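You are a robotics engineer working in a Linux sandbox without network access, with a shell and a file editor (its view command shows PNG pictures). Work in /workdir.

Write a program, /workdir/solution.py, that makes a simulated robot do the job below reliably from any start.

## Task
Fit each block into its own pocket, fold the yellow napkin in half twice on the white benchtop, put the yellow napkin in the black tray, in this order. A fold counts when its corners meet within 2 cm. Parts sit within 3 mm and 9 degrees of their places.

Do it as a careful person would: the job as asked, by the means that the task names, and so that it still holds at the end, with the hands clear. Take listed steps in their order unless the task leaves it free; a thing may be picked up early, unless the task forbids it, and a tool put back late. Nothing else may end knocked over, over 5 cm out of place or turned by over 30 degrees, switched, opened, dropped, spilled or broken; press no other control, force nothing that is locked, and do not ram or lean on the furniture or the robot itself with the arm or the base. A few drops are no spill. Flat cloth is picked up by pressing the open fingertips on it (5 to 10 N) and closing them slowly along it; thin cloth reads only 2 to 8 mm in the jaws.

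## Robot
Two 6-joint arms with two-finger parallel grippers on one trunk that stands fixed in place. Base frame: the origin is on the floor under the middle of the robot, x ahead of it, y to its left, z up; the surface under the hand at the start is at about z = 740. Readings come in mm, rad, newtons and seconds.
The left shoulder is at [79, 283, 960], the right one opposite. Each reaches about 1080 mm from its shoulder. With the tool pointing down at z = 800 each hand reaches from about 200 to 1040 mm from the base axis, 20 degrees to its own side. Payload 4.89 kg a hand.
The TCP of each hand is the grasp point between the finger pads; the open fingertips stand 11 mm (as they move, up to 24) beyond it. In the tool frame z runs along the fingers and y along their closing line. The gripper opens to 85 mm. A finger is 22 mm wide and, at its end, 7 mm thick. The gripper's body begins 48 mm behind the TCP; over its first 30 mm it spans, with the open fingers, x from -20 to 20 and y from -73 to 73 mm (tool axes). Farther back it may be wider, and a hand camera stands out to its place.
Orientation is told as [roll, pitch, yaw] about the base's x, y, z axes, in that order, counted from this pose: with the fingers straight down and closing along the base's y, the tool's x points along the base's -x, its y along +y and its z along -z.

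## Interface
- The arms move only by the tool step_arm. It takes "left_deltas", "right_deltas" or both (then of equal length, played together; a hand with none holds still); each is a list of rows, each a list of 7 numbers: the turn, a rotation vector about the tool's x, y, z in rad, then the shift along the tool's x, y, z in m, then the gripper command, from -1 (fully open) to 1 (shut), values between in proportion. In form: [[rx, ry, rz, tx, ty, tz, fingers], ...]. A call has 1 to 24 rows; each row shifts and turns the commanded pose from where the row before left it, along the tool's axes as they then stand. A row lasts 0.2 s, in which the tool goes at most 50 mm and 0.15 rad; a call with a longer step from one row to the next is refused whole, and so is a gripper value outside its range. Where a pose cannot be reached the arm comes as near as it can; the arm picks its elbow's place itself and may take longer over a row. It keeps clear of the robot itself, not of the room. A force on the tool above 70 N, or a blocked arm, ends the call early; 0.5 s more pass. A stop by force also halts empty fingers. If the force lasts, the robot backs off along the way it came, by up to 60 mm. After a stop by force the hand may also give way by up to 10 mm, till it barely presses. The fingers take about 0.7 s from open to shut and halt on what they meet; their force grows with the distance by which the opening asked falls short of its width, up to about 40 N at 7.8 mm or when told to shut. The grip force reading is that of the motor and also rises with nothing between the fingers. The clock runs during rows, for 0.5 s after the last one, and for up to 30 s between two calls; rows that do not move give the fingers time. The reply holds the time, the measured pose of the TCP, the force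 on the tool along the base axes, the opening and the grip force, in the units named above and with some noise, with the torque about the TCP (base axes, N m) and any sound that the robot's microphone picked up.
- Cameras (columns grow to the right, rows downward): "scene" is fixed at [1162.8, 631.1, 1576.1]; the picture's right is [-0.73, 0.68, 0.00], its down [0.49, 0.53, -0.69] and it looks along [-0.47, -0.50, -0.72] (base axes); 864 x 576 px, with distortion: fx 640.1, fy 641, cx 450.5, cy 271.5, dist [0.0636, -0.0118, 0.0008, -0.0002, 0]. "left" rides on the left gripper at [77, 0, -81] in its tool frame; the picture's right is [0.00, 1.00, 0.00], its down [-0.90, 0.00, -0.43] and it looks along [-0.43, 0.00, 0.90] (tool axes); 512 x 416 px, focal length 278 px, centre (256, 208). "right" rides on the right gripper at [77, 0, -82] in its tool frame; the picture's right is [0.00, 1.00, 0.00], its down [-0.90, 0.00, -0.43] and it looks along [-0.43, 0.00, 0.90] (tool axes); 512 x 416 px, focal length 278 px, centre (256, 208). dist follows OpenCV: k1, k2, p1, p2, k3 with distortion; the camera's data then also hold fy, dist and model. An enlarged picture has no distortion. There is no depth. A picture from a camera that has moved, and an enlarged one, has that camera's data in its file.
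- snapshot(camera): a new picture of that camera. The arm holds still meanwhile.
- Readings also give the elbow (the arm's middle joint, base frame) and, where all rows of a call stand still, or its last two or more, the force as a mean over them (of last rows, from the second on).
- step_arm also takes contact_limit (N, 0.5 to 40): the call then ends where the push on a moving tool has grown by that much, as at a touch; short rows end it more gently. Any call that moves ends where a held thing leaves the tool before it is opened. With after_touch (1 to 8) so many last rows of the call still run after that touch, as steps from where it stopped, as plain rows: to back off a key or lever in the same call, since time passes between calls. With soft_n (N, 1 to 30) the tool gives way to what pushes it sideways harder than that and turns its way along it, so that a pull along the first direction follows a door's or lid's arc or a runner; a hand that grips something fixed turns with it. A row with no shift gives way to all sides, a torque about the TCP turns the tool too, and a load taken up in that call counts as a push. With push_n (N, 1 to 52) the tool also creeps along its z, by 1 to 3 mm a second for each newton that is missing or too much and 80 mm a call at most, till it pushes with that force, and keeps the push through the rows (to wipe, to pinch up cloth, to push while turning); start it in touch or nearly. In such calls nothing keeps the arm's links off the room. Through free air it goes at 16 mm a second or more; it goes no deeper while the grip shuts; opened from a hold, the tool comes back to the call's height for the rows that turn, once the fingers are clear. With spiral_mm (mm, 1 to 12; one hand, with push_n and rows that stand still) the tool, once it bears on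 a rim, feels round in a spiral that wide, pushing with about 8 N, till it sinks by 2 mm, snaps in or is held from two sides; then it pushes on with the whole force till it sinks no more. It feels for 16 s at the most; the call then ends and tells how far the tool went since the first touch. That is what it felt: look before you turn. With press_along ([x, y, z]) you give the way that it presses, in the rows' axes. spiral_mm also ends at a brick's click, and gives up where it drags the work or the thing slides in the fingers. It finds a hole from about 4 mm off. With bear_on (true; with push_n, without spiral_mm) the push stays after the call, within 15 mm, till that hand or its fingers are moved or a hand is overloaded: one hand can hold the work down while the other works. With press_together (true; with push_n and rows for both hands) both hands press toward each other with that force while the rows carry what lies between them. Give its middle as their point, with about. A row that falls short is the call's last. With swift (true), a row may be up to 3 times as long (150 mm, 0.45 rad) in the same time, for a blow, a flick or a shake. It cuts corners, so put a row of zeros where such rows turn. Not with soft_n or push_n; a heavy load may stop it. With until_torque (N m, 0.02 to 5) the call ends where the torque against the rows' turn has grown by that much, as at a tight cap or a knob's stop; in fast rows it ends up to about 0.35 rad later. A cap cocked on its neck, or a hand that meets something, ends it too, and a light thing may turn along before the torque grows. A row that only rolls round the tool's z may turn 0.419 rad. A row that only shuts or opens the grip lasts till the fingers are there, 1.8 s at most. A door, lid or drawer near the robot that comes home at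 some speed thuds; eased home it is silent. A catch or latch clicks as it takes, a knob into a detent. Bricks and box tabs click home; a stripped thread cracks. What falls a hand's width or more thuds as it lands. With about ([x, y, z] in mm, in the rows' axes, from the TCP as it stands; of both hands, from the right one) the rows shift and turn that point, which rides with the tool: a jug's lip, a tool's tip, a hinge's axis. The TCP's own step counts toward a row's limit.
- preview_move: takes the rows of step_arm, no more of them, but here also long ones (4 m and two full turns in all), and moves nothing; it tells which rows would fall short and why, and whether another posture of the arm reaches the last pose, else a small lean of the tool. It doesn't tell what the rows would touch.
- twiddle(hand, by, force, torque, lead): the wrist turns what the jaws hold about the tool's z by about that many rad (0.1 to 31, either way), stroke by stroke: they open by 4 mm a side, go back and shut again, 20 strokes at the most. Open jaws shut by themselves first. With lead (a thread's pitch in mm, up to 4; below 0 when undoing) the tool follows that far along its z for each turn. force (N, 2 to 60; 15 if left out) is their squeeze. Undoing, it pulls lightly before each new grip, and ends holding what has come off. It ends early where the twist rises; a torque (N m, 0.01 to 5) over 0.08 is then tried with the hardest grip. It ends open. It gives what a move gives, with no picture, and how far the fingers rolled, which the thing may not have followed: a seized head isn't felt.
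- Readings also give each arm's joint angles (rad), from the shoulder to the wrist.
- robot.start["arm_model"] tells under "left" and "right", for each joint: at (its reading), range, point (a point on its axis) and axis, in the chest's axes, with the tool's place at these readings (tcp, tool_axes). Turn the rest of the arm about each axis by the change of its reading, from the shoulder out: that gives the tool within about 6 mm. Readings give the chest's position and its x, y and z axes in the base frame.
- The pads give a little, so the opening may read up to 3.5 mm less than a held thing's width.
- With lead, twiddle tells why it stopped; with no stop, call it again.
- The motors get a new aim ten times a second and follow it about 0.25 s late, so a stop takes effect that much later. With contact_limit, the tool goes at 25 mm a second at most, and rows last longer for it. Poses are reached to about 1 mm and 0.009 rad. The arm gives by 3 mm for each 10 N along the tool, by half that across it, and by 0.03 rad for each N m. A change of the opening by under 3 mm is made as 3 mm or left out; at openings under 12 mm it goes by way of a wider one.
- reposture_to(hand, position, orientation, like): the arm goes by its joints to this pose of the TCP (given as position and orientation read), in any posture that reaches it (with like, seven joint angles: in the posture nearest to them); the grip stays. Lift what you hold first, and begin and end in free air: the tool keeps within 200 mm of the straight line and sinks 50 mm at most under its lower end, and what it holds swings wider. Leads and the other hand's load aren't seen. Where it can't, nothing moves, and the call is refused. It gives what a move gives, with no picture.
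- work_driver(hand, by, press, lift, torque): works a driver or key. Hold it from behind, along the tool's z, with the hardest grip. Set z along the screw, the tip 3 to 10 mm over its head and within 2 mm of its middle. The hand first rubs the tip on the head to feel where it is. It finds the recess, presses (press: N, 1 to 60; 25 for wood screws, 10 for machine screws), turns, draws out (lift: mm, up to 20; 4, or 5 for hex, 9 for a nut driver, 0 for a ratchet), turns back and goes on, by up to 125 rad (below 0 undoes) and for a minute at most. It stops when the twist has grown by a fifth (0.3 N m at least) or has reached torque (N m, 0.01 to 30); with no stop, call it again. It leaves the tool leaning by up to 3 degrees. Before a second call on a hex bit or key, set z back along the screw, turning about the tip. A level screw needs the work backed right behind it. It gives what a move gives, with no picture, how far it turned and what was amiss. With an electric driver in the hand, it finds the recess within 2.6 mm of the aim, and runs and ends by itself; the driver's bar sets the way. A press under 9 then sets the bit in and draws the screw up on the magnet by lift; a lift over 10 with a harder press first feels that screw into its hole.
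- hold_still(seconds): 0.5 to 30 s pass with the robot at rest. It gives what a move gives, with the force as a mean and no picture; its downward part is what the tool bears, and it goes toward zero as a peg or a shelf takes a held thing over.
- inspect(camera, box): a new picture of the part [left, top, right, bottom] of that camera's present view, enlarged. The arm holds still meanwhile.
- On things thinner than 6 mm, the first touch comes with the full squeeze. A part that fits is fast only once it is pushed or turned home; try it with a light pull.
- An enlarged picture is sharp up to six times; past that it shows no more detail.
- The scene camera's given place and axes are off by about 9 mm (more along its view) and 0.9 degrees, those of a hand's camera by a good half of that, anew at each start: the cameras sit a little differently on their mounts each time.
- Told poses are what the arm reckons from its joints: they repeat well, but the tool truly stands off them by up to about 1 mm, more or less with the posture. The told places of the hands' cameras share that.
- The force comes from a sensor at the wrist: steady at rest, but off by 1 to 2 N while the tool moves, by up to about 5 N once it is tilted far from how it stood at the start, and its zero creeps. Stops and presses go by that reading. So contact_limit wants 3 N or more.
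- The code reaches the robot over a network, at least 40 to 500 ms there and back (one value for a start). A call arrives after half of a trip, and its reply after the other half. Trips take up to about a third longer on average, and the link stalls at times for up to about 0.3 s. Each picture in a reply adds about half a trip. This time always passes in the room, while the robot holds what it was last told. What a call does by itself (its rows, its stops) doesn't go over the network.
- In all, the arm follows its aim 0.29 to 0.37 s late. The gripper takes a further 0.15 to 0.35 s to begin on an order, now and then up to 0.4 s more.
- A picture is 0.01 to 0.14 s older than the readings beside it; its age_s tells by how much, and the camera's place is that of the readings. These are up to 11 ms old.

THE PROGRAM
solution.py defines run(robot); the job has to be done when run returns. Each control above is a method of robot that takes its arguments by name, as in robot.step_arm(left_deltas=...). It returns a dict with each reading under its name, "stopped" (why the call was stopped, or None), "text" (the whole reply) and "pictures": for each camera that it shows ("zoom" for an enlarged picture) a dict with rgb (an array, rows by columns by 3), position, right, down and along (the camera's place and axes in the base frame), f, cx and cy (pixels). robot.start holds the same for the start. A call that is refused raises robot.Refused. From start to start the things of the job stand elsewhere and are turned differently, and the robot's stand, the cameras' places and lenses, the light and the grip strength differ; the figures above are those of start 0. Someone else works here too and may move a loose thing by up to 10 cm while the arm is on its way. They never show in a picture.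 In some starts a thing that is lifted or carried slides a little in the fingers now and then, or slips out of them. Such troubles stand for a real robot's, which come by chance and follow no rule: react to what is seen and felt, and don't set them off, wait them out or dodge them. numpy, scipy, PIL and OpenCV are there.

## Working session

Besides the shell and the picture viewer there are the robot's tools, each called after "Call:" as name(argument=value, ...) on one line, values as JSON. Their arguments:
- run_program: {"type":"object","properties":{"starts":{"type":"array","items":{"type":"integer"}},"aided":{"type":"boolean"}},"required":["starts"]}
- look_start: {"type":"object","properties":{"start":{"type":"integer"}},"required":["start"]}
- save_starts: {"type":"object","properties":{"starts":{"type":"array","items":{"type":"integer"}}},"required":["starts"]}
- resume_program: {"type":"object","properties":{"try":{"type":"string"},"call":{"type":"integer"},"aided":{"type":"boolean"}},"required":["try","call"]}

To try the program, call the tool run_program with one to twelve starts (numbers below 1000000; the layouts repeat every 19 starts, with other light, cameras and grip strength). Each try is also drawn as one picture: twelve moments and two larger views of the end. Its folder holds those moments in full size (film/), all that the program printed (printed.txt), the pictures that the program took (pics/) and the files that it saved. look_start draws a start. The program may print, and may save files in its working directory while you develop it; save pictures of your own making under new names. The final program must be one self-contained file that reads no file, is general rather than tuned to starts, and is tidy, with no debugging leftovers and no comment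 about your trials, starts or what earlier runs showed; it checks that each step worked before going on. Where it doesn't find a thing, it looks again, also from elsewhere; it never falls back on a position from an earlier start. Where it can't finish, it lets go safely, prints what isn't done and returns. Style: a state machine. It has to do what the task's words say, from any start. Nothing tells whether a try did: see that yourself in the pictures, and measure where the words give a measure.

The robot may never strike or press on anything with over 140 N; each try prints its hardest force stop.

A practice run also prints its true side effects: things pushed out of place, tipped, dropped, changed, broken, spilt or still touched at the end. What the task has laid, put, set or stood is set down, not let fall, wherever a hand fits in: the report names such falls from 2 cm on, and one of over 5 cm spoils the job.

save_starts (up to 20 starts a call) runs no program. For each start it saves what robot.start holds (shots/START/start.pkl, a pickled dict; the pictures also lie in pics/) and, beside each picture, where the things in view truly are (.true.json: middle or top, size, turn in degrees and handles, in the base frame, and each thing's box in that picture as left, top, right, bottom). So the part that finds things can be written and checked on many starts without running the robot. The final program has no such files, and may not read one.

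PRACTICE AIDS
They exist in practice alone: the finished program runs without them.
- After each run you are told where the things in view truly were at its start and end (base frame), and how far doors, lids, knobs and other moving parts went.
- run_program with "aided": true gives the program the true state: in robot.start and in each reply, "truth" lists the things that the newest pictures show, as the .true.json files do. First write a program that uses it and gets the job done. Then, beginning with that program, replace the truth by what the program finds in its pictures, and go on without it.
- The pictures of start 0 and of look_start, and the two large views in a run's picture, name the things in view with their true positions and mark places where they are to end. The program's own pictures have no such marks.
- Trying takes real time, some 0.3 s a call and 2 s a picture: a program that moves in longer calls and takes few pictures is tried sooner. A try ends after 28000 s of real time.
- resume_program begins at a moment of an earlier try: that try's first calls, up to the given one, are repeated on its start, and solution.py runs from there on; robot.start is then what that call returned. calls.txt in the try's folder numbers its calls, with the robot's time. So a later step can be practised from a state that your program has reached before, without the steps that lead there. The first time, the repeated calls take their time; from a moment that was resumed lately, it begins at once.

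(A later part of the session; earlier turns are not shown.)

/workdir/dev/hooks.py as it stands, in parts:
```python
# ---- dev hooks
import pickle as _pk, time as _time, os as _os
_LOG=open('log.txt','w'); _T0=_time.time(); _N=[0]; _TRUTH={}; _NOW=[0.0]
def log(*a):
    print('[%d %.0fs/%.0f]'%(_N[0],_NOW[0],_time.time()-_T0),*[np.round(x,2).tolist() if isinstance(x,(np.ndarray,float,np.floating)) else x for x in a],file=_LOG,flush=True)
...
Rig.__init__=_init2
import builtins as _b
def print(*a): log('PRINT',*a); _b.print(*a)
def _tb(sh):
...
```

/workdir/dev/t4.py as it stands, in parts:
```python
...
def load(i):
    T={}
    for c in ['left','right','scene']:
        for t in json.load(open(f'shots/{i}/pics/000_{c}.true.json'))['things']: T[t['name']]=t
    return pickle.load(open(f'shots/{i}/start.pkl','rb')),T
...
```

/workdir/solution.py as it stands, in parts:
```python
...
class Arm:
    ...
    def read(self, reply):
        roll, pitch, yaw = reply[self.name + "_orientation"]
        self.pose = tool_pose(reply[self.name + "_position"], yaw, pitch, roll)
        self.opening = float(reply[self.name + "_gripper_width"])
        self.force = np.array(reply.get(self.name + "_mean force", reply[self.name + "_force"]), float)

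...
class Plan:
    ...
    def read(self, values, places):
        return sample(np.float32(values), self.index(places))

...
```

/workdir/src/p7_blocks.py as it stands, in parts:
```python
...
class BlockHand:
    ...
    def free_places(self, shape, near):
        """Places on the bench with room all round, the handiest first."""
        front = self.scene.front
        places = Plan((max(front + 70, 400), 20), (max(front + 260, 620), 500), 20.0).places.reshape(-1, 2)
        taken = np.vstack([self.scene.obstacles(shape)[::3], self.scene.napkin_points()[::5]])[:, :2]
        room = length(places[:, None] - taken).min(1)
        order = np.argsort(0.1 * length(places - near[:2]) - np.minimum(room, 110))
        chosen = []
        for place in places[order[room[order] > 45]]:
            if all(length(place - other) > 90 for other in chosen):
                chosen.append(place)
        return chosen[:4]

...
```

Call:
run_program(starts=[15,11,16,19,22,24,27,33,39,44,48,55], aided=true)

```text
start 15: the program crashed; ended at 0 s after 0 calls; force stops 0; side effects: none; picture: runs/007_start15/film.png
truly, at the start (base frame, mm): block board middle [955.0, 77.0, 750.0], turned 40.0 degrees; square block middle [925.0, 253.0, 761.0], turned 166.0 degrees; round block middle [708.0, 32.0, 761.0], turned -103.0 degrees; hexagonal block middle [652.0, -49.0, 761.0], turned -45.0 degrees; triangular block middle [817.0, 362.0, 761.0], turned 133.0 degrees; oblong block middle [677.0, 112.0, 761.0], turned -30.0 degrees; half-round block middle [810.0, 13.0, 761.0], turned -86.0 degrees; pentagonal block middle [741.0, 303.0, 761.0], turned 18.0 degrees; oval block middle [792.0, 108.0, 761.0], turned -159.0 degrees; trapezoid block middle [647.0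, 395.0, 761.0], turned -75.0 degrees; yellow napkin middle [818.0, -199.0, 760.0], its own corners [[808.0, -108.0, 741.0], [742.0, -179.0, 741.0], [819.0, -292.0, 741.0], [905.0, -139.0, 741.0]], 27% lying open; white benchtop top [925.0, -150.0, 740.0], turned -90.0 degrees; kit tray top [770.0, -485.0, 744.0], turned -90.0 degrees; black tray middle [770.0, -485.0, 755.0], turned -90.0 degrees
truly, at the end (base frame, mm): block board middle [955.0, 77.0, 750.0], turned 40.0 degrees; square block middle [925.0, 253.0, 761.0], turned 166.0 degrees; round block middle [708.0, 32.0, 761.0], turned -103.0 degrees; hexagonal block middle [652.0, -49.0, 761.0], turned -45.0 degrees; triangular block middle [817.0, 362.0, 761.0], turned 133.0 degrees; oblong block middle [677.0, 112.0, 761.0], turned -30.0 degrees; half-round block middle [810.0, 13.0, 761.0], turned -86.0 degrees; pentagonal block middle [741.0, 303.0, 761.0], turned 18.0 degrees; oval block middle [792.0, 108.0, 761.0], turned -159.0 degrees; trapezoid block middle [647.0, 395.0, 761.0], turned -75.0 degrees; yellow napkin middle [818.0, -199.0, 760.0], its own corners [[808.0, -108.0, 741.0], [742.0, -179.0, 741.0], [819.0, -292.0, 741.0], [905.0, -139.0, 741.0]], 27% lying open; white benchtop top [925.0, -150.0, 740.0], turned -90.0 degrees; kit tray top [770.0, -485.0, 744.0], turned -90.0 degrees; black tray middle [770.0, -485.0, 755.0], turned -90.0 degrees
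Traceback (most recent call last):
  File "solution.py", line 1842, in run
    Job(robot).run()
    ~~~^^^^^^^
  File "solution.py", line 1760, in __init__
    self.rig = Rig(robot)
               ~~~^^^^^^^
  File "solution.py", line 1871, in _init2
    _init(self,robot); _note(robot.start); log('begin',_time.strftime('%H:%M:%S'))
                                           ~~~^^^^^^^^^^^^^^^^^^^^^^^^^^^^^^^^^^^^
  File "solution.py", line 1847, in log
    print('[%d %.0fs/%.0f]'%(_N[0],_NOW[0],_time.time()-_T0),*[np.round(x,2).tolist() if isinstance(x,(np.ndarray,float,np.floating)) else x for x in a],file=_LOG,flush=True)
    ~~~~~^^^^^^^^^^^^^^^^^^^^^^^^^^^^^^^^^^^^^^^^^^^^^^^^^^^^^^^^^^^^^^^^^^^^^^^^^^^^^^^^^^^^^^^^^^^^^^^^^^^^^^^^^^^^^^^^^^^^^^^^^^^^^^^^^^^^^^^^^^^^^^^^^^^^^^^^^^^^^^^^^^^^^
TypeError: print() got an unexpected keyword argument 'file'

start 11: the program crashed; ended at 0 s after 0 calls; force stops 0; side effects: none; picture: runs/007_start11/film.png
truly, at the start (base frame, mm): block board middle [1011.0, 255.0, 750.0], turned -12.0 degrees; square block middle [775.0, 447.0, 761.0], turned -3.0 degrees; round block middle [647.0, 406.0, 761.0], turned 53.0 degrees; hexagonal block middle [851.0, 119.0, 761.0], turned 133.0 degrees; triangular block middle [704.0, 307.0, 761.0], turned 25.0 degrees; oblong block middle [728.0, 103.0, 761.0], turned 106.0 degrees; half-round block middle [887.0, 493.0, 761.0], turned -172.0 degrees; pentagonal block middle [953.0, 530.0, 761.0], turned 119.0 degrees; oval block middle [736.0, 213.0, 761.0], turned -4.0 degrees; trapezoid block middle [720.0, 558.0, 761.0], turned 100.0 degrees; yellow napkin middle [821.0, -66.0, 760.0], its own corners [[768.0, 3.0, 741.0], [772.0, -103.0, 741.0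], [882.0, -180.0, 741.0], [850.0, 36.0, 741.0]], 26% lying open; white benchtop top [925.0, 0.0, 740.0], turned -90.0 degrees; kit tray top [770.0, -335.0, 744.0], turned -90.0 degrees; black tray middle [770.0, -335.0, 755.0], turned -90.0 degrees
truly, at the end (base frame, mm): block board middle [1011.0, 255.0, 750.0], turned -12.0 degrees; square block middle [775.0, 447.0, 761.0], turned -3.0 degrees; round block middle [647.0, 406.0, 761.0], turned 53.0 degrees; hexagonal block middle [851.0, 119.0, 761.0], turned 133.0 degrees; triangular block middle [704.0, 307.0, 761.0], turned 25.0 degrees; oblong block middle [728.0, 103.0, 761.0], turned 106.0 degrees; half-round block middle [887.0, 493.0, 761.0], turned -172.0 degrees; pentagonal block middle [953.0, 530.0, 761.0], turned 119.0 degrees; oval block middle [736.0, 213.0, 761.0], turned -4.0 degrees; trapezoid block middle [720.0, 558.0, 761.0], turned 100.0 degrees; yellow napkin middle [821.0, -66.0, 760.0], its own corners [[768.0, 3.0, 741.0], [772.0, -103.0, 741.0], [882.0, -180.0, 741.0], [850.0, 36.0, 741.0]], 26% lying open; white benchtop top [925.0, 0.0, 740.0], turned -90.0 degrees; kit tray top [770.0, -335.0, 744.0], turned -90.0 degrees; black tray middle [770.0, -335.0, 755.0], turned -90.0 degrees
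Traceback (most recent call last):
  File "solution.py", line 1842, in run
    Job(robot).run()
    ~~~^^^^^^^
  File "solution.py", line 1760, in __init__
    self.rig = Rig(robot)
               ~~~^^^^^^^
  File "solution.py", line 1871, in _init2
    _init(self,robot); _note(robot.start); log('begin',_time.strftime('%H:%M:%S'))
                                           ~~~^^^^^^^^^^^^^^^^^^^^^^^^^^^^^^^^^^^^
  File "solution.py", line 1847, in log
    print('[%d %.0fs/%.0f]'%(_N[0],_NOW[0],_time.time()-_T0),*[np.round(x,2).tolist() if isinstance(x,(np.ndarray,float,np.floating)) else x for x in a],file=_LOG,flush=True)
    ~~~~~^^^^^^^^^^^^^^^^^^^^^^^^^^^^^^^^^^^^^^^^^^^^^^^^^^^^^^^^^^^^^^^^^^^^^^^^^^^^^^^^^^^^^^^^^^^^^^^^^^^^^^^^^^^^^^^^^^^^^^^^^^^^^^^^^^^^^^^^^^^^^^^^^^^^^^^^^^^^^^^^^^^^^
TypeError: print() got an unexpected keyword argument 'file'

start 16: the program crashed; ended at 0 s after 0 calls; force stops 0; side effects: none; picture: runs/007_start16/film.png
truly, at the start (base frame, mm): block board middle [984.0, 212.0, 750.0], turned -167.0 degrees; square block middle [639.0, 424.0, 761.0], turned 31.0 degrees; round block middle [780.0, 490.0, 761.0], turned -23.0 degrees; hexagonal block middle [709.0, 484.0, 761.0], turned -105.0 degrees; triangular block middle [677.0, 184.0, 761.0], turned 51.0 degrees; oblong block middle [797.0, 103.0, 761.0], turned -97.0 degrees; half-round block middle [652.0, 88.0, 761.0], turned 31.0 degrees; pentagonal block middle [782.0, 328.0, 761.0], turned 129.0 degrees; oval block middle [671.0, 347.0, 761.0], turned 4.0 degrees; trapezoid block middle [696.0, 249.0, 761.0], turned -75.0 degrees; yellow napkin middle [874.0, -107.0, 759.0], its own corners [[879.0, -15.0, 741.0], [828.0, -71.0, 741.0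], [921.0, -231.0, 741.0], [940.0, -30.0, 741.0]], 30% lying open; white benchtop top [925.0, -50.0, 740.0], turned -90.0 degrees; kit tray top [770.0, -385.0, 744.0], turned -90.0 degrees; black tray middle [770.0, -385.0, 755.0], turned -90.0 degrees
truly, at the end (base frame, mm): block board middle [984.0, 212.0, 750.0], turned -167.0 degrees; square block middle [639.0, 424.0, 761.0], turned 31.0 degrees; round block middle [780.0, 490.0, 761.0], turned -23.0 degrees; hexagonal block middle [709.0, 484.0, 761.0], turned -105.0 degrees; triangular block middle [677.0, 184.0, 761.0], turned 51.0 degrees; oblong block middle [797.0, 103.0, 761.0], turned -97.0 degrees; half-round block middle [652.0, 88.0, 761.0], turned 31.0 degrees; pentagonal block middle [782.0, 328.0, 761.0], turned 129.0 degrees; oval block middle [671.0, 347.0, 761.0], turned 4.0 degrees; trapezoid block middle [696.0, 249.0, 761.0], turned -75.0 degrees; yellow napkin middle [874.0, -107.0, 759.0], its own corners [[879.0, -15.0, 741.0], [828.0, -71.0, 741.0], [921.0, -231.0, 741.0], [940.0, -30.0, 741.0]], 30% lying open; white benchtop top [925.0, -50.0, 740.0], turned -90.0 degrees; kit tray top [770.0, -385.0, 744.0], turned -90.0 degrees; black tray middle [770.0, -385.0, 755.0], turned -90.0 degrees
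Traceback (most recent call last):
  File "solution.py", line 1842, in run
    Job(robot).run()
    ~~~^^^^^^^
  File "solution.py", line 1760, in __init__
    self.rig = Rig(robot)
               ~~~^^^^^^^
  File "solution.py", line 1871, in _init2
    _init(self,robot); _note(robot.start); log('begin',_time.strftime('%H:%M:%S'))
                                           ~~~^^^^^^^^^^^^^^^^^^^^^^^^^^^^^^^^^^^^
  File "solution.py", line 1847, in log
    print('[%d %.0fs/%.0f]'%(_N[0],_NOW[0],_time.time()-_T0),*[np.round(x,2).tolist() if isinstance(x,(np.ndarray,float,np.floating)) else x for x in a],file=_LOG,flush=True)
    ~~~~~^^^^^^^^^^^^^^^^^^^^^^^^^^^^^^^^^^^^^^^^^^^^^^^^^^^^^^^^^^^^^^^^^^^^^^^^^^^^^^^^^^^^^^^^^^^^^^^^^^^^^^^^^^^^^^^^^^^^^^^^^^^^^^^^^^^^^^^^^^^^^^^^^^^^^^^^^^^^^^^^^^^^^
TypeError: print() got an unexpected keyword argument 'file'

start 19: the program crashed; ended at 0 s after 0 calls; force stops 0; side effects: none; picture: runs/007_start19/film.png
truly, at the start (base frame, mm): block board middle [870.0, 206.0, 750.0], turned -166.0 degrees; square block middle [629.0, 130.0, 761.0], turned -89.0 degrees; round block middle [719.0, 278.0, 761.0], turned -158.0 degrees; hexagonal block middle [887.0, 413.0, 761.0], turned 33.0 degrees; triangular block middle [674.0, 456.0, 761.0], turned -155.0 degrees; oblong block middle [701.0, 374.0, 761.0], turned 34.0 degrees; half-round block middle [745.0, 428.0, 761.0], turned -150.0 degrees; pentagonal block middle [680.0, 546.0, 761.0], turned 10.0 degrees; oval block middle [622.0, 239.0, 761.0], turned -18.0 degrees; trapezoid block middle [799.0, 361.0, 761.0], turned -156.0 degrees; yellow napkin middle [798.0, -49.0, 760.0], its own corners [[791.0, 41.0, 741.0], [737.0, -65.0, 741.0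], [842.0, -188.0, 741.0], [879.0, 5.0, 741.0]], 28% lying open; white benchtop top [925.0, 0.0, 740.0], turned -90.0 degrees; kit tray top [770.0, -335.0, 744.0], turned -90.0 degrees; black tray middle [770.0, -335.0, 755.0], turned -90.0 degrees
truly, at the end (base frame, mm): block board middle [870.0, 206.0, 750.0], turned -166.0 degrees; square block middle [629.0, 130.0, 761.0], turned -89.0 degrees; round block middle [719.0, 278.0, 761.0], turned -158.0 degrees; hexagonal block middle [887.0, 413.0, 761.0], turned 33.0 degrees; triangular block middle [674.0, 456.0, 761.0], turned -155.0 degrees; oblong block middle [701.0, 374.0, 761.0], turned 34.0 degrees; half-round block middle [745.0, 428.0, 761.0], turned -150.0 degrees; pentagonal block middle [680.0, 546.0, 761.0], turned 10.0 degrees; oval block middle [622.0, 239.0, 761.0], turned -18.0 degrees; trapezoid block middle [799.0, 361.0, 761.0], turned -156.0 degrees; yellow napkin middle [798.0, -49.0, 760.0], its own corners [[791.0, 41.0, 741.0], [737.0, -65.0, 741.0], [842.0, -188.0, 741.0], [879.0, 5.0, 741.0]], 28% lying open; white benchtop top [925.0, 0.0, 740.0], turned -90.0 degrees; kit tray top [770.0, -335.0, 744.0], turned -90.0 degrees; black tray middle [770.0, -335.0, 755.0], turned -90.0 degrees
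Traceback (most recent call last):
  File "solution.py", line 1842, in run
    Job(robot).run()
    ~~~^^^^^^^
  File "solution.py", line 1760, in __init__
    self.rig = Rig(robot)
               ~~~^^^^^^^
  File "solution.py", line 1871, in _init2
    _init(self,robot); _note(robot.start); log('begin',_time.strftime('%H:%M:%S'))
                                           ~~~^^^^^^^^^^^^^^^^^^^^^^^^^^^^^^^^^^^^
  File "solution.py", line 1847, in log
    print('[%d %.0fs/%.0f]'%(_N[0],_NOW[0],_time.time()-_T0),*[np.round(x,2).tolist() if isinstance(x,(np.ndarray,float,np.floating)) else x for x in a],file=_LOG,flush=True)
    ~~~~~^^^^^^^^^^^^^^^^^^^^^^^^^^^^^^^^^^^^^^^^^^^^^^^^^^^^^^^^^^^^^^^^^^^^^^^^^^^^^^^^^^^^^^^^^^^^^^^^^^^^^^^^^^^^^^^^^^^^^^^^^^^^^^^^^^^^^^^^^^^^^^^^^^^^^^^^^^^^^^^^^^^^^
TypeError: print() got an unexpected keyword argument 'file'

start 22: the program crashed; ended at 0 s after 0 calls; force stops 0; side effects: none; picture: runs/007_start22/film.png
truly, at the start (base frame, mm): block board middle [728.0, 160.0, 750.0], turned 175.0 degrees; square block middle [740.0, 415.0, 761.0], turned 175.0 degrees; round block middle [557.0, 255.0, 761.0], turned 80.0 degrees; hexagonal block middle [770.0, -46.0, 761.0], turned -119.0 degrees; triangular block middle [692.0, 20.0, 761.0], turned 94.0 degrees; oblong block middle [703.0, 314.0, 761.0], turned 21.0 degrees; half-round block middle [518.0, 179.0, 761.0], turned 49.0 degrees; pentagonal block middle [827.0, 317.0, 761.0], turned -179.0 degrees; oval block middle [568.0, -62.0, 761.0], turned 104.0 degrees; trapezoid block middle [765.0, 296.0, 761.0], turned 71.0 degrees; yellow napkin middle [768.0, -153.0, 761.0], its own corners [[741.0, -73.0, 741.0], [708.0, -156.0, 741.0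], [823.0, -318.0, 741.0], [816.0, -55.0, 741.0]], 32% lying open; white benchtop top [825.0, -150.0, 740.0], turned -90.0 degrees; kit tray top [670.0, -485.0, 744.0], turned -90.0 degrees; black tray middle [670.0, -485.0, 755.0], turned -90.0 degrees
truly, at the end (base frame, mm): block board middle [728.0, 160.0, 750.0], turned 175.0 degrees; square block middle [740.0, 415.0, 761.0], turned 175.0 degrees; round block middle [557.0, 255.0, 761.0], turned 80.0 degrees; hexagonal block middle [770.0, -46.0, 761.0], turned -119.0 degrees; triangular block middle [692.0, 20.0, 761.0], turned 94.0 degrees; oblong block middle [703.0, 314.0, 761.0], turned 21.0 degrees; half-round block middle [518.0, 179.0, 761.0], turned 49.0 degrees; pentagonal block middle [827.0, 317.0, 761.0], turned -179.0 degrees; oval block middle [568.0, -62.0, 761.0], turned 104.0 degrees; trapezoid block middle [765.0, 296.0, 761.0], turned 71.0 degrees; yellow napkin middle [768.0, -153.0, 761.0], its own corners [[741.0, -73.0, 741.0], [708.0, -156.0, 741.0], [823.0, -318.0, 741.0], [816.0, -55.0, 741.0]], 32% lying open; white benchtop top [825.0, -150.0, 740.0], turned -90.0 degrees; kit tray top [670.0, -485.0, 744.0], turned -90.0 degrees; black tray middle [670.0, -485.0, 755.0], turned -90.0 degrees
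Traceback (most recent call last):
  File "solution.py", line 1842, in run
    Job(robot).run()
    ~~~^^^^^^^
  File "solution.py", line 1760, in __init__
    self.rig = Rig(robot)
               ~~~^^^^^^^
  File "solution.py", line 1871, in _init2
    _init(self,robot); _note(robot.start); log('begin',_time.strftime('%H:%M:%S'))
                                           ~~~^^^^^^^^^^^^^^^^^^^^^^^^^^^^^^^^^^^^
  File "solution.py", line 1847, in log
    print('[%d %.0fs/%.0f]'%(_N[0],_NOW[0],_time.time()-_T0),*[np.round(x,2).tolist() if isinstance(x,(np.ndarray,float,np.floating)) else x for x in a],file=_LOG,flush=True)
    ~~~~~^^^^^^^^^^^^^^^^^^^^^^^^^^^^^^^^^^^^^^^^^^^^^^^^^^^^^^^^^^^^^^^^^^^^^^^^^^^^^^^^^^^^^^^^^^^^^^^^^^^^^^^^^^^^^^^^^^^^^^^^^^^^^^^^^^^^^^^^^^^^^^^^^^^^^^^^^^^^^^^^^^^^^
TypeError: print() got an unexpected keyword argument 'file'

start 24: the program crashed; ended at 0 s after 0 calls; force stops 0; side effects: none; picture: runs/007_start24/film.png
truly, at the start (base frame, mm): block board middle [712.0, 170.0, 750.0], turned 179.0 degrees; square block middle [273.0, 109.0, 761.0], turned 13.0 degrees; round block middle [459.0, 83.0, 761.0], turned 120.0 degrees; hexagonal block middle [398.0, 334.0, 761.0], turned 124.0 degrees; triangular block middle [338.0, 54.0, 761.0], turned -58.0 degrees; oblong block middle [328.0, -7.0, 761.0], turned -22.0 degrees; half-round block middle [262.0, 196.0, 761.0], turned 167.0 degrees; pentagonal block middle [383.0, 488.0, 761.0], turned -90.0 degrees; oval block middle [334.0, 259.0, 761.0], turned 21.0 degrees; trapezoid block middle [329.0, 120.0, 761.0], turned 78.0 degrees; yellow napkin middle [517.0, -167.0, 762.0], its own corners [[509.0, -72.0, 741.0], [464.0, -155.0, 741.0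], [586.0, -299.0, 741.0], [590.0, -95.0, 742.0]], 28% lying open; white benchtop top [575.0, -100.0, 740.0], turned -90.0 degrees; kit tray top [420.0, -435.0, 744.0], turned -90.0 degrees; black tray middle [420.0, -435.0, 755.0], turned -90.0 degrees
truly, at the end (base frame, mm): block board middle [712.0, 170.0, 750.0], turned 179.0 degrees; square block middle [273.0, 109.0, 761.0], turned 13.0 degrees; round block middle [459.0, 83.0, 761.0], turned 120.0 degrees; hexagonal block middle [398.0, 334.0, 761.0], turned 124.0 degrees; triangular block middle [338.0, 54.0, 761.0], turned -58.0 degrees; oblong block middle [328.0, -7.0, 761.0], turned -22.0 degrees; half-round block middle [262.0, 196.0, 761.0], turned 167.0 degrees; pentagonal block middle [383.0, 488.0, 761.0], turned -90.0 degrees; oval block middle [334.0, 259.0, 761.0], turned 21.0 degrees; trapezoid block middle [329.0, 120.0, 761.0], turned 78.0 degrees; yellow napkin middle [517.0, -167.0, 762.0], its own corners [[509.0, -72.0, 741.0], [464.0, -155.0, 741.0], [586.0, -299.0, 741.0], [590.0, -95.0, 742.0]], 28% lying open; white benchtop top [575.0, -100.0, 740.0], turned -90.0 degrees; kit tray top [420.0, -435.0, 744.0], turned -90.0 degrees; black tray middle [420.0, -435.0, 755.0], turned -90.0 degrees
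Traceback (most recent call last):
  File "solution.py", line 1842, in run
    Job(robot).run()
    ~~~^^^^^^^
  File "solution.py", line 1760, in __init__
    self.rig = Rig(robot)
               ~~~^^^^^^^
  File "solution.py", line 1871, in _init2
    _init(self,robot); _note(robot.start); log('begin',_time.strftime('%H:%M:%S'))
                                           ~~~^^^^^^^^^^^^^^^^^^^^^^^^^^^^^^^^^^^^
  File "solution.py", line 1847, in log
    print('[%d %.0fs/%.0f]'%(_N[0],_NOW[0],_time.time()-_T0),*[np.round(x,2).tolist() if isinstance(x,(np.ndarray,float,np.floating)) else x for x in a],file=_LOG,flush=True)
    ~~~~~^^^^^^^^^^^^^^^^^^^^^^^^^^^^^^^^^^^^^^^^^^^^^^^^^^^^^^^^^^^^^^^^^^^^^^^^^^^^^^^^^^^^^^^^^^^^^^^^^^^^^^^^^^^^^^^^^^^^^^^^^^^^^^^^^^^^^^^^^^^^^^^^^^^^^^^^^^^^^^^^^^^^^
TypeError: print() got an unexpected keyword argument 'file'

start 27: the program crashed; ended at 0 s after 0 calls; force stops 0; side effects: none; picture: runs/007_start27/film.png
truly, at the start (base frame, mm): block board middle [607.0, 134.0, 750.0], turned -93.0 degrees; square block middle [393.0, 207.0, 761.0], turned -105.0 degrees; round block middle [374.0, 33.0, 761.0], turned 29.0 degrees; hexagonal block middle [463.0, 261.0, 761.0], turned 90.0 degrees; triangular block middle [398.0, 97.0, 761.0], turned -51.0 degrees; oblong block middle [467.0, 102.0, 761.0], turned 22.0 degrees; half-round block middle [504.0, -14.0, 761.0], turned -50.0 degrees; pentagonal block middle [306.0, 191.0, 761.0], turned -150.0 degrees; oval block middle [499.0, 345.0, 761.0], turned 52.0 degrees; trapezoid block middle [554.0, 403.0, 761.0], turned 91.0 degrees; yellow napkin middle [544.0, -230.0, 761.0], its own corners [[520.0, -142.0, 740.0], [470.0, -244.0, 741.0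], [606.0, -360.0, 741.0], [575.0, -145.0, 741.0]], 28% lying open; white benchtop top [625.0, -150.0, 740.0], turned -90.0 degrees; kit tray top [470.0, -485.0, 744.0], turned -90.0 degrees; black tray middle [470.0, -485.0, 755.0], turned -90.0 degrees
truly, at the end (base frame, mm): block board middle [607.0, 134.0, 750.0], turned -93.0 degrees; square block middle [393.0, 207.0, 761.0], turned -105.0 degrees; round block middle [374.0, 33.0, 761.0], turned 29.0 degrees; hexagonal block middle [463.0, 261.0, 761.0], turned 90.0 degrees; triangular block middle [398.0, 97.0, 761.0], turned -51.0 degrees; oblong block middle [467.0, 102.0, 761.0], turned 22.0 degrees; half-round block middle [504.0, -14.0, 761.0], turned -50.0 degrees; pentagonal block middle [306.0, 191.0, 761.0], turned -150.0 degrees; oval block middle [499.0, 345.0, 761.0], turned 52.0 degrees; trapezoid block middle [554.0, 403.0, 761.0], turned 91.0 degrees; yellow napkin middle [544.0, -230.0, 761.0], its own corners [[520.0, -142.0, 740.0], [470.0, -244.0, 741.0], [606.0, -360.0, 741.0], [575.0, -145.0, 741.0]], 28% lying open; white benchtop top [625.0, -150.0, 740.0], turned -90.0 degrees; kit tray top [470.0, -485.0, 744.0], turned -90.0 degrees; black tray middle [470.0, -485.0, 755.0], turned -90.0 degrees
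Traceback (most recent call last):
  File "solution.py", line 1842, in run
    Job(robot).run()
    ~~~^^^^^^^
  File "solution.py", line 1760, in __init__
    self.rig = Rig(robot)
               ~~~^^^^^^^
  File "solution.py", line 1871, in _init2
    _init(self,robot); _note(robot.start); log('begin',_time.strftime('%H:%M:%S'))
                                           ~~~^^^^^^^^^^^^^^^^^^^^^^^^^^^^^^^^^^^^
  File "solution.py", line 1847, in log
    print('[%d %.0fs/%.0f]'%(_N[0],_NOW[0],_time.time()-_T0),*[np.round(x,2).tolist() if isinstance(x,(np.ndarray,float,np.floating)) else x for x in a],file=_LOG,flush=True)
    ~~~~~^^^^^^^^^^^^^^^^^^^^^^^^^^^^^^^^^^^^^^^^^^^^^^^^^^^^^^^^^^^^^^^^^^^^^^^^^^^^^^^^^^^^^^^^^^^^^^^^^^^^^^^^^^^^^^^^^^^^^^^^^^^^^^^^^^^^^^^^^^^^^^^^^^^^^^^^^^^^^^^^^^^^^
TypeError: print() got an unexpected keyword argument 'file'

start 33: the program crashed; ended at 0 s after 0 calls; force stops 0; side effects: none; picture: runs/007_start33/film.png
truly, at the start (base frame, mm): block board middle [858.0, 168.0, 750.0], turned -88.0 degrees; square block middle [1018.0, 223.0, 761.0], turned -111.0 degrees; round block middle [876.0, -22.0, 761.0], turned -63.0 degrees; hexagonal block middle [824.0, 343.0, 761.0], turned -179.0 degrees; triangular block middle [659.0, 202.0, 761.0], turned -172.0 degrees; oblong block middle [656.0, 345.0, 761.0], turned 115.0 degrees; half-round block middle [795.0, 39.0, 761.0], turned -142.0 degrees; pentagonal block middle [711.0, 292.0, 761.0], turned 144.0 degrees; oval block middle [664.0, 74.0, 761.0], turned -101.0 degrees; trapezoid block middle [720.0, -53.0, 761.0], turned 161.0 degrees; yellow napkin middle [835.0, -177.0, 761.0], its own corners [[791.0, -96.0, 741.0], [775.0, -188.0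, 741.0], [946.0, -256.0, 741.0], [842.0, -91.0, 741.0]], 30% lying open; white benchtop top [925.0, -150.0, 740.0], turned -90.0 degrees; kit tray top [770.0, -485.0, 744.0], turned -90.0 degrees; black tray middle [770.0, -485.0, 755.0], turned -90.0 degrees
truly, at the end (base frame, mm): block board middle [858.0, 168.0, 750.0], turned -88.0 degrees; square block middle [1018.0, 223.0, 761.0], turned -111.0 degrees; round block middle [876.0, -22.0, 761.0], turned -63.0 degrees; hexagonal block middle [824.0, 343.0, 761.0], turned -179.0 degrees; triangular block middle [659.0, 202.0, 761.0], turned -172.0 degrees; oblong block middle [656.0, 345.0, 761.0], turned 115.0 degrees; half-round block middle [795.0, 39.0, 761.0], turned -142.0 degrees; pentagonal block middle [711.0, 292.0, 761.0], turned 144.0 degrees; oval block middle [664.0, 74.0, 761.0], turned -101.0 degrees; trapezoid block middle [720.0, -53.0, 761.0], turned 161.0 degrees; yellow napkin middle [835.0, -177.0, 761.0], its own corners [[791.0, -96.0, 741.0], [775.0, -188.0, 741.0], [946.0, -256.0, 741.0], [842.0, -91.0, 741.0]], 30% lying open; white benchtop top [925.0, -150.0, 740.0], turned -90.0 degrees; kit tray top [770.0, -485.0, 744.0], turned -90.0 degrees; black tray middle [770.0, -485.0, 755.0], turned -90.0 degrees
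Traceback (most recent call last):
  File "solution.py", line 1842, in run
    Job(robot).run()
    ~~~^^^^^^^
  File "solution.py", line 1760, in __init__
    self.rig = Rig(robot)
               ~~~^^^^^^^
  File "solution.py", line 1871, in _init2
    _init(self,robot); _note(robot.start); log('begin',_time.strftime('%H:%M:%S'))
                                           ~~~^^^^^^^^^^^^^^^^^^^^^^^^^^^^^^^^^^^^
  File "solution.py", line 1847, in log
    print('[%d %.0fs/%.0f]'%(_N[0],_NOW[0],_time.time()-_T0),*[np.round(x,2).tolist() if isinstance(x,(np.ndarray,float,np.floating)) else x for x in a],file=_LOG,flush=True)
    ~~~~~^^^^^^^^^^^^^^^^^^^^^^^^^^^^^^^^^^^^^^^^^^^^^^^^^^^^^^^^^^^^^^^^^^^^^^^^^^^^^^^^^^^^^^^^^^^^^^^^^^^^^^^^^^^^^^^^^^^^^^^^^^^^^^^^^^^^^^^^^^^^^^^^^^^^^^^^^^^^^^^^^^^^^
TypeError: print() got an unexpected keyword argument 'file'

start 39: the program crashed; ended at 0 s after 0 calls; force stops 0; side effects: none; picture: runs/007_start39/film.png
truly, at the start (base frame, mm): block board middle [864.0, 245.0, 750.0], turned 150.0 degrees; square block middle [513.0, 512.0, 761.0], turned -123.0 degrees; round block middle [767.0, 477.0, 761.0], turned 74.0 degrees; hexagonal block middle [724.0, 398.0, 761.0], turned -35.0 degrees; triangular block middle [542.0, 155.0, 761.0], turned -19.0 degrees; oblong block middle [615.0, 277.0, 761.0], turned -135.0 degrees; half-round block middle [545.0, 348.0, 761.0], turned 119.0 degrees; pentagonal block middle [482.0, -7.0, 761.0], turned 23.0 degrees; oval block middle [661.0, 328.0, 761.0], turned -12.0 degrees; trapezoid block middle [610.0, 212.0, 761.0], turned 25.0 degrees; yellow napkin middle [746.0, -52.0, 762.0], its own corners [[690.0, 20.0, 741.0], [682.0, -72.0, 741.0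], [812.0, -149.0, 744.0], [762.0, 50.0, 743.0]], 26% lying open; white benchtop top [775.0, -50.0, 740.0], turned -90.0 degrees; kit tray top [620.0, -385.0, 744.0], turned -90.0 degrees; black tray middle [620.0, -385.0, 755.0], turned -90.0 degrees
truly, at the end (base frame, mm): block board middle [864.0, 245.0, 750.0], turned 150.0 degrees; square block middle [513.0, 512.0, 761.0], turned -123.0 degrees; round block middle [767.0, 477.0, 761.0], turned 74.0 degrees; hexagonal block middle [724.0, 398.0, 761.0], turned -35.0 degrees; triangular block middle [542.0, 155.0, 761.0], turned -19.0 degrees; oblong block middle [615.0, 277.0, 761.0], turned -135.0 degrees; half-round block middle [545.0, 348.0, 761.0], turned 119.0 degrees; pentagonal block middle [482.0, -7.0, 761.0], turned 23.0 degrees; oval block middle [661.0, 328.0, 761.0], turned -12.0 degrees; trapezoid block middle [610.0, 212.0, 761.0], turned 25.0 degrees; yellow napkin middle [746.0, -52.0, 762.0], its own corners [[690.0, 20.0, 741.0], [682.0, -72.0, 741.0], [812.0, -149.0, 744.0], [762.0, 50.0, 743.0]], 26% lying open; white benchtop top [775.0, -50.0, 740.0], turned -90.0 degrees; kit tray top [620.0, -385.0, 744.0], turned -90.0 degrees; black tray middle [620.0, -385.0, 755.0], turned -90.0 degrees
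Traceback (most recent call last):
  File "solution.py", line 1842, in run
    Job(robot).run()
    ~~~^^^^^^^
  File "solution.py", line 1760, in __init__
    self.rig = Rig(robot)
               ~~~^^^^^^^
  File "solution.py", line 1871, in _init2
    _init(self,robot); _note(robot.start); log('begin',_time.strftime('%H:%M:%S'))
                                           ~~~^^^^^^^^^^^^^^^^^^^^^^^^^^^^^^^^^^^^
  File "solution.py", line 1847, in log
    print('[%d %.0fs/%.0f]'%(_N[0],_NOW[0],_time.time()-_T0),*[np.round(x,2).tolist() if isinstance(x,(np.ndarray,float,np.floating)) else x for x in a],file=_LOG,flush=True)
    ~~~~~^^^^^^^^^^^^^^^^^^^^^^^^^^^^^^^^^^^^^^^^^^^^^^^^^^^^^^^^^^^^^^^^^^^^^^^^^^^^^^^^^^^^^^^^^^^^^^^^^^^^^^^^^^^^^^^^^^^^^^^^^^^^^^^^^^^^^^^^^^^^^^^^^^^^^^^^^^^^^^^^^^^^^
TypeError: print() got an unexpected keyword argument 'file'

start 44: the program crashed; ended at 0 s after 0 calls; force stops 0; side effects: none; picture: runs/007_start44/film.png
truly, at the start (base frame, mm): block board middle [874.0, 238.0, 750.0], turned 153.0 degrees; square block middle [681.0, 95.0, 761.0], turned 101.0 degrees; round block middle [576.0, 314.0, 761.0], turned 54.0 degrees; hexagonal block middle [744.0, 427.0, 761.0], turned -94.0 degrees; triangular block middle [811.0, 394.0, 761.0], turned -6.0 degrees; oblong block middle [616.0, 377.0, 761.0], turned 123.0 degrees; half-round block middle [722.0, 285.0, 761.0], turned -67.0 degrees; pentagonal block middle [639.0, 222.0, 761.0], turned -4.0 degrees; oval block middle [712.0, 522.0, 761.0], turned 63.0 degrees; trapezoid block middle [808.0, 469.0, 761.0], turned 45.0 degrees; yellow napkin middle [824.0, -35.0, 763.0], its own corners [[783.0, 43.0, 741.0], [757.0, -54.0, 740.0], [914.0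, -124.0, 741.0], [880.0, 50.0, 741.0]], 25% lying open; white benchtop top [875.0, 0.0, 740.0], turned -90.0 degrees; kit tray top [720.0, -335.0, 744.0], turned -90.0 degrees; black tray middle [720.0, -335.0, 755.0], turned -90.0 degrees
truly, at the end (base frame, mm): block board middle [874.0, 238.0, 750.0], turned 153.0 degrees; square block middle [681.0, 95.0, 761.0], turned 101.0 degrees; round block middle [576.0, 314.0, 761.0], turned 54.0 degrees; hexagonal block middle [744.0, 427.0, 761.0], turned -94.0 degrees; triangular block middle [811.0, 394.0, 761.0], turned -6.0 degrees; oblong block middle [616.0, 377.0, 761.0], turned 123.0 degrees; half-round block middle [722.0, 285.0, 761.0], turned -67.0 degrees; pentagonal block middle [639.0, 222.0, 761.0], turned -4.0 degrees; oval block middle [712.0, 522.0, 761.0], turned 63.0 degrees; trapezoid block middle [808.0, 469.0, 761.0], turned 45.0 degrees; yellow napkin middle [824.0, -35.0, 763.0], its own corners [[783.0, 43.0, 741.0], [757.0, -54.0, 740.0], [914.0, -124.0, 741.0], [880.0, 50.0, 741.0]], 25% lying open; white benchtop top [875.0, 0.0, 740.0], turned -90.0 degrees; kit tray top [720.0, -335.0, 744.0], turned -90.0 degrees; black tray middle [720.0, -335.0, 755.0], turned -90.0 degrees
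Traceback (most recent call last):
  File "solution.py", line 1842, in run
    Job(robot).run()
    ~~~^^^^^^^
  File "solution.py", line 1760, in __init__
    self.rig = Rig(robot)
               ~~~^^^^^^^
  File "solution.py", line 1871, in _init2
    _init(self,robot); _note(robot.start); log('begin',_time.strftime('%H:%M:%S'))
                                           ~~~^^^^^^^^^^^^^^^^^^^^^^^^^^^^^^^^^^^^
  File "solution.py", line 1847, in log
    print('[%d %.0fs/%.0f]'%(_N[0],_NOW[0],_time.time()-_T0),*[np.round(x,2).tolist() if isinstance(x,(np.ndarray,float,np.floating)) else x for x in a],file=_LOG,flush=True)
    ~~~~~^^^^^^^^^^^^^^^^^^^^^^^^^^^^^^^^^^^^^^^^^^^^^^^^^^^^^^^^^^^^^^^^^^^^^^^^^^^^^^^^^^^^^^^^^^^^^^^^^^^^^^^^^^^^^^^^^^^^^^^^^^^^^^^^^^^^^^^^^^^^^^^^^^^^^^^^^^^^^^^^^^^^^
TypeError: print() got an unexpected keyword argument 'file'

start 48: the program crashed; ended at 0 s after 0 calls; force stops 0; side effects: none; picture: runs/007_start48/film.png
truly, at the start (base frame, mm): block board middle [824.0, 242.0, 750.0], turned -87.0 degrees; square block middle [664.0, 375.0, 761.0], turned 156.0 degrees; round block middle [492.0, 573.0, 761.0], turned 29.0 degrees; hexagonal block middle [487.0, 333.0, 761.0], turned -152.0 degrees; triangular block middle [780.0, 567.0, 761.0], turned 123.0 degrees; oblong block middle [718.0, 408.0, 761.0], turned 75.0 degrees; half-round block middle [718.0, 486.0, 761.0], turned 162.0 degrees; pentagonal block middle [532.0, 443.0, 761.0], turned -132.0 degrees; oval block middle [697.0, 247.0, 761.0], turned -2.0 degrees; trapezoid block middle [593.0, 290.0, 761.0], turned -54.0 degrees; yellow napkin middle [607.0, 38.0, 762.0], its own corners [[601.0, 125.0, 741.0], [536.0, 51.0, 741.0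], [648.0, -113.0, 741.0], [683.0, 112.0, 741.0]], 29% lying open; white benchtop top [775.0, 50.0, 740.0], turned -90.0 degrees; kit tray top [620.0, -285.0, 744.0], turned -90.0 degrees; black tray middle [620.0, -285.0, 755.0], turned -90.0 degrees
truly, at the end (base frame, mm): block board middle [824.0, 242.0, 750.0], turned -87.0 degrees; square block middle [664.0, 375.0, 761.0], turned 156.0 degrees; round block middle [492.0, 573.0, 761.0], turned 29.0 degrees; hexagonal block middle [487.0, 333.0, 761.0], turned -152.0 degrees; triangular block middle [780.0, 567.0, 761.0], turned 123.0 degrees; oblong block middle [718.0, 408.0, 761.0], turned 75.0 degrees; half-round block middle [718.0, 486.0, 761.0], turned 162.0 degrees; pentagonal block middle [532.0, 443.0, 761.0], turned -132.0 degrees; oval block middle [697.0, 247.0, 761.0], turned -2.0 degrees; trapezoid block middle [593.0, 290.0, 761.0], turned -54.0 degrees; yellow napkin middle [607.0, 38.0, 762.0], its own corners [[601.0, 125.0, 741.0], [536.0, 51.0, 741.0], [648.0, -113.0, 741.0], [683.0, 112.0, 741.0]], 29% lying open; white benchtop top [775.0, 50.0, 740.0], turned -90.0 degrees; kit tray top [620.0, -285.0, 744.0], turned -90.0 degrees; black tray middle [620.0, -285.0, 755.0], turned -90.0 degrees
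Traceback (most recent call last):
  File "solution.py", line 1842, in run
    Job(robot).run()
    ~~~^^^^^^^
  File "solution.py", line 1760, in __init__
    self.rig = Rig(robot)
               ~~~^^^^^^^
  File "solution.py", line 1871, in _init2
    _init(self,robot); _note(robot.start); log('begin',_time.strftime('%H:%M:%S'))
                                           ~~~^^^^^^^^^^^^^^^^^^^^^^^^^^^^^^^^^^^^
  File "solution.py", line 1847, in log
    print('[%d %.0fs/%.0f]'%(_N[0],_NOW[0],_time.time()-_T0),*[np.round(x,2).tolist() if isinstance(x,(np.ndarray,float,np.floating)) else x for x in a],file=_LOG,flush=True)
    ~~~~~^^^^^^^^^^^^^^^^^^^^^^^^^^^^^^^^^^^^^^^^^^^^^^^^^^^^^^^^^^^^^^^^^^^^^^^^^^^^^^^^^^^^^^^^^^^^^^^^^^^^^^^^^^^^^^^^^^^^^^^^^^^^^^^^^^^^^^^^^^^^^^^^^^^^^^^^^^^^^^^^^^^^^
TypeError: print() got an unexpected keyword argument 'file'

start 55: the program crashed; ended at 0 s after 0 calls; force stops 0; side effects: none; picture: runs/007_start55/film.png
truly, at the start (base frame, mm): block board middle [875.0, 127.0, 750.0], turned -98.0 degrees; square block middle [655.0, 81.0, 761.0], turned 176.0 degrees; round block middle [564.0, 411.0, 761.0], turned 160.0 degrees; hexagonal block middle [717.0, 192.0, 761.0], turned -95.0 degrees; triangular block middle [512.0, 209.0, 761.0], turned 110.0 degrees; oblong block middle [619.0, 343.0, 761.0], turned 12.0 degrees; half-round block middle [546.0, 28.0, 761.0], turned -97.0 degrees; pentagonal block middle [575.0, 252.0, 761.0], turned -138.0 degrees; oval block middle [737.0, -6.0, 761.0], turned 51.0 degrees; trapezoid block middle [577.0, 173.0, 761.0], turned 65.0 degrees; yellow napkin middle [645.0, -122.0, 762.0], its own corners [[643.0, -36.0, 741.0], [582.0, -106.0, 741.0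], [699.0, -256.0, 741.0], [705.0, -50.0, 743.0]], 29% lying open; white benchtop top [825.0, -100.0, 740.0], turned -90.0 degrees; kit tray top [670.0, -435.0, 744.0], turned -90.0 degrees; black tray middle [670.0, -435.0, 755.0], turned -90.0 degrees
truly, at the end (base frame, mm): block board middle [875.0, 127.0, 750.0], turned -98.0 degrees; square block middle [655.0, 81.0, 761.0], turned 176.0 degrees; round block middle [564.0, 411.0, 761.0], turned 160.0 degrees; hexagonal block middle [717.0, 192.0, 761.0], turned -95.0 degrees; triangular block middle [512.0, 209.0, 761.0], turned 110.0 degrees; oblong block middle [619.0, 343.0, 761.0], turned 12.0 degrees; half-round block middle [546.0, 28.0, 761.0], turned -97.0 degrees; pentagonal block middle [575.0, 252.0, 761.0], turned -138.0 degrees; oval block middle [737.0, -6.0, 761.0], turned 51.0 degrees; trapezoid block middle [577.0, 173.0, 761.0], turned 65.0 degrees; yellow napkin middle [645.0, -122.0, 762.0], its own corners [[643.0, -36.0, 741.0], [582.0, -106.0, 741.0], [699.0, -256.0, 741.0], [705.0, -50.0, 743.0]], 29% lying open; white benchtop top [825.0, -100.0, 740.0], turned -90.0 degrees; kit tray top [670.0, -435.0, 744.0], turned -90.0 degrees; black tray middle [670.0, -435.0, 755.0], turned -90.0 degrees
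Traceback (most recent call last):
  File "solution.py", line 1842, in run
    Job(robot).run()
    ~~~^^^^^^^
  File "solution.py", line 1760, in __init__
    self.rig = Rig(robot)
               ~~~^^^^^^^
  File "solution.py", line 1871, in _init2
    _init(self,robot); _note(robot.start); log('begin',_time.strftime('%H:%M:%S'))
                                           ~~~^^^^^^^^^^^^^^^^^^^^^^^^^^^^^^^^^^^^
  File "solution.py", line 1847, in log
    print('[%d %.0fs/%.0f]'%(_N[0],_NOW[0],_time.time()-_T0),*[np.round(x,2).tolist() if isinstance(x,(np.ndarray,float,np.floating)) else x for x in a],file=_LOG,flush=True)
    ~~~~~^^^^^^^^^^^^^^^^^^^^^^^^^^^^^^^^^^^^^^^^^^^^^^^^^^^^^^^^^^^^^^^^^^^^^^^^^^^^^^^^^^^^^^^^^^^^^^^^^^^^^^^^^^^^^^^^^^^^^^^^^^^^^^^^^^^^^^^^^^^^^^^^^^^^^^^^^^^^^^^^^^^^^
TypeError: print() got an unexpected keyword argument 'file'
```

```bash
cd /workdir && python3 - <<'E'
s=open('dev/hooks.py').read()
s=s.replace("    print('[%d","    _b.print('[%d").replace("import builtins as _b\n","").replace("import pickle as _pk,","import builtins as _b, traceback as _tbk, pickle as _pk,")
s=s.replace("def print(*a): log('PRINT',*a); _b.print(*a)","def print(*a): log('PRINT',*a)")
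open('dev/hooks.py','w').write(s)
open('dev/tail.py','w').write('''_run=run
def run(robot):
    try: _run(robot)
    except Exception as e:
        log('CRASH',_tbk.format_exc()); _b.print('CRASH',repr(e)[:80])
''')
s=open('src/p7_blocks.py').read()
s=s.replace("(max(front + 260, 620), 500), 20.0)","(max(front + 260, 620), self.scene.board.p[1] + 200), 20.0)")
open('src/p7_blocks.py','w').write(s)
E
cat > mk.sh <<'E'
#!/bin/bash
cd /workdir; cat src/p*.py dev/hooks.py "$@" dev/tail.py > solution.py; python3 -m py_compile solution.py && python3 dev/smoke.py
E
cat > dev/smoke.py <<'E'
# crude offline smoke test: kinematic robot that always returns the start pictures
import pickle,runpy,os,numpy as np,tempfile
from scipy.spatial.transform import Rotation as Ro
S=pickle.load(open('/workdir/shots/3/start.pkl','rb')); os.chdir(tempfile.mkdtemp())
class Stop(BaseException): pass
class Robot:
    class Refused(Exception): pass
    start=S; n=0
    def __init__(s): s.r={k:v for k,v in S.items() if k!='pictures'}; s.r.update(stopped=None,text='')
    def tick(s):
        s.n+=1
        if s.n>8: raise Stop
    def step_arm(s,**kw):
        s.tick()
        for a in('left','right'):
            D=np.diag([-1.,1,-1]); R=Ro.from_euler('xyz',s.r[a+'_orientation']).as_matrix()@D; p=np.array(s.r[a+'_position'],float)
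            for row in kw.get(a+'_deltas',[]): p=p+R@np.array(row[3:6])*1000; R=R@Ro.from_rotvec(row[:3]).as_matrix()
            s.r[a+'_position']=p.tolist(); s.r[a+'_orientation']=Ro.from_matrix(R@D).as_euler('xyz').tolist()
        return dict(s.r)
    def snapshot(s,camera): s.tick(); return dict(pictures={camera:S['pictures'][camera]},text='',stopped=None)
    def inspect(s,camera,box): s.tick(); return dict(pictures={'zoom':S['pictures'][camera]},text='',stopped=None)
try: runpy.run_path('/workdir/solution.py')['run'](Robot())
except Stop: print('smoke ok')
if os.path.exists('log.txt') and 'CRASH' in open('log.txt').read(): print(open('log.txt').read()[-900:])
E
python3 -c "import pyflakes" 2>&1 | tail -1; ./mk.sh
```

```text
ModuleNotFoundError: No module named 'pyflakes'
smoke ok
```

Call:
run_program(starts=[15], aided=true)

```text
start 15: the program ran to its end; ended at 308 s after 197 calls; force stops 0; side effects: none; picture: runs/008_start15/film.png
truly, at the start (base frame, mm): block board middle [955.0, 77.0, 750.0], turned 40.0 degrees; square block middle [925.0, 253.0, 761.0], turned 166.0 degrees; round block middle [708.0, 32.0, 761.0], turned -103.0 degrees; hexagonal block middle [652.0, -49.0, 761.0], turned -45.0 degrees; triangular block middle [817.0, 362.0, 761.0], turned 133.0 degrees; oblong block middle [677.0, 112.0, 761.0], turned -30.0 degrees; half-round block middle [810.0, 13.0, 761.0], turned -86.0 degrees; pentagonal block middle [741.0, 303.0, 761.0], turned 18.0 degrees; oval block middle [792.0, 108.0, 761.0], turned -159.0 degrees; trapezoid block middle [647.0, 395.0, 761.0], turned -75.0 degrees; yellow napkin middle [818.0, -199.0, 760.0], its own corners [[808.0, -108.0, 741.0], [742.0, -179.0, 741.0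], [819.0, -292.0, 741.0], [905.0, -139.0, 741.0]], 27% lying open; white benchtop top [925.0, -150.0, 740.0], turned -90.0 degrees; kit tray top [770.0, -485.0, 744.0], turned -90.0 degrees; black tray middle [770.0, -485.0, 755.0], turned -90.0 degrees
truly, at the end (base frame, mm): block board middle [955.0, 77.0, 750.0], turned 40.0 degrees; square block middle [877.0, 84.0, 768.0], turned 129.0 degrees; round block middle [919.0, 119.0, 768.0], turned -95.0 degrees; hexagonal block middle [962.0, 155.0, 768.0], turned -21.0 degrees; triangular block middle [910.0, 37.0, 768.0], turned 160.0 degrees; oblong block middle [955.0, 77.0, 768.0], turned 39.0 degrees; half-round block middle [997.0, 114.0, 768.0], turned 40.0 degrees; pentagonal block middle [948.0, 0.0, 768.0], turned -33.0 degrees; oval block middle [990.0, 34.0, 768.0], turned -141.0 degrees; trapezoid block middle [1034.0, 69.0, 768.0], turned 40.0 degrees; yellow napkin middle [818.0, -199.0, 760.0], its own corners [[808.0, -108.0, 741.0], [742.0, -179.0, 741.0], [819.0, -292.0, 741.0], [905.0, -139.0, 741.0]], 27% lying open; white benchtop top [925.0, -150.0, 740.0], turned -90.0 degrees; kit tray top [770.0, -485.0, 744.0], turned -90.0 degrees
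```

```bash
cd /workdir && cat > dev/lg.sh <<'E'
#!/bin/bash
# lg.sh run pattern [width]
for d in runs/$(printf %03d $1)_start*; do echo "== ${d##*_}"; grep -E "$2" $d/log.txt | cut -c1-${3:-170}; done
E
chmod +x dev/lg.sh; dev/lg.sh 8 "PRINT|FOUND|LOST|CHANGED|spiral|CRASH|STATE (survey|find|look)" 200; dev/lg.sh 8 "HOLD" | awk '{print $4,$(NF-3),$(NF-2),$(NF-1),$NF}' | tr '\n' ';'
```

```text
== start15
[0 0s/0] STATE survey 
[23 34s/41] STATE find_blocks 
[33 51s/61] FOUND 0 {'oblo': 1.2, 'oval': 1.1, 'tria': 1.3, 'squa': 1.3, 'pent': 0.6, 'trap': 0.2, 'roun': 1.0, 'half': 1.5, 'hexa': 0.5}
[48 75s/94] STATE find_blocks trapezoid
[58 92s/114] FOUND 1 {'oblo': 1.3, 'oval': 1.1, 'tria': 1.2, 'squa': 1.3, 'pent': 0.5, 'roun': 1.2, 'half': 1.7, 'hexa': 0.8}
[81 129s/159] HOLD half-round CHANGED now-exp [0.07, -0.27, -3.7] [0.0, 0.0, 0.0] true-exp [-0.24, 0.44, 0.32] 0
[84 137s/172] HOLD half-round CHANGED now-exp [-1.27, -1.35, -1.29] [1.0, -1.0, -0.0] true-exp [-0.16, 0.11, 4.13] 1
[89 146s/182] STATE find_blocks half-round
[99 164s/201] FOUND 3 {'oblo': 1.4, 'tria': 1.6, 'squa': 1.5, 'pent': 0.8, 'roun': 1.1, 'hexa': 0.8}
[189 294s/371] STATE find_blocks square
[197 308s/382] FOUND 9 {}
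[197 308s/382] STATE look_at_napkin 
[197 308s/382] PRINT DONE 9awk: cmd. line:1: (FILENAME=- FNR=1) fatal: attempt to access field -1
```

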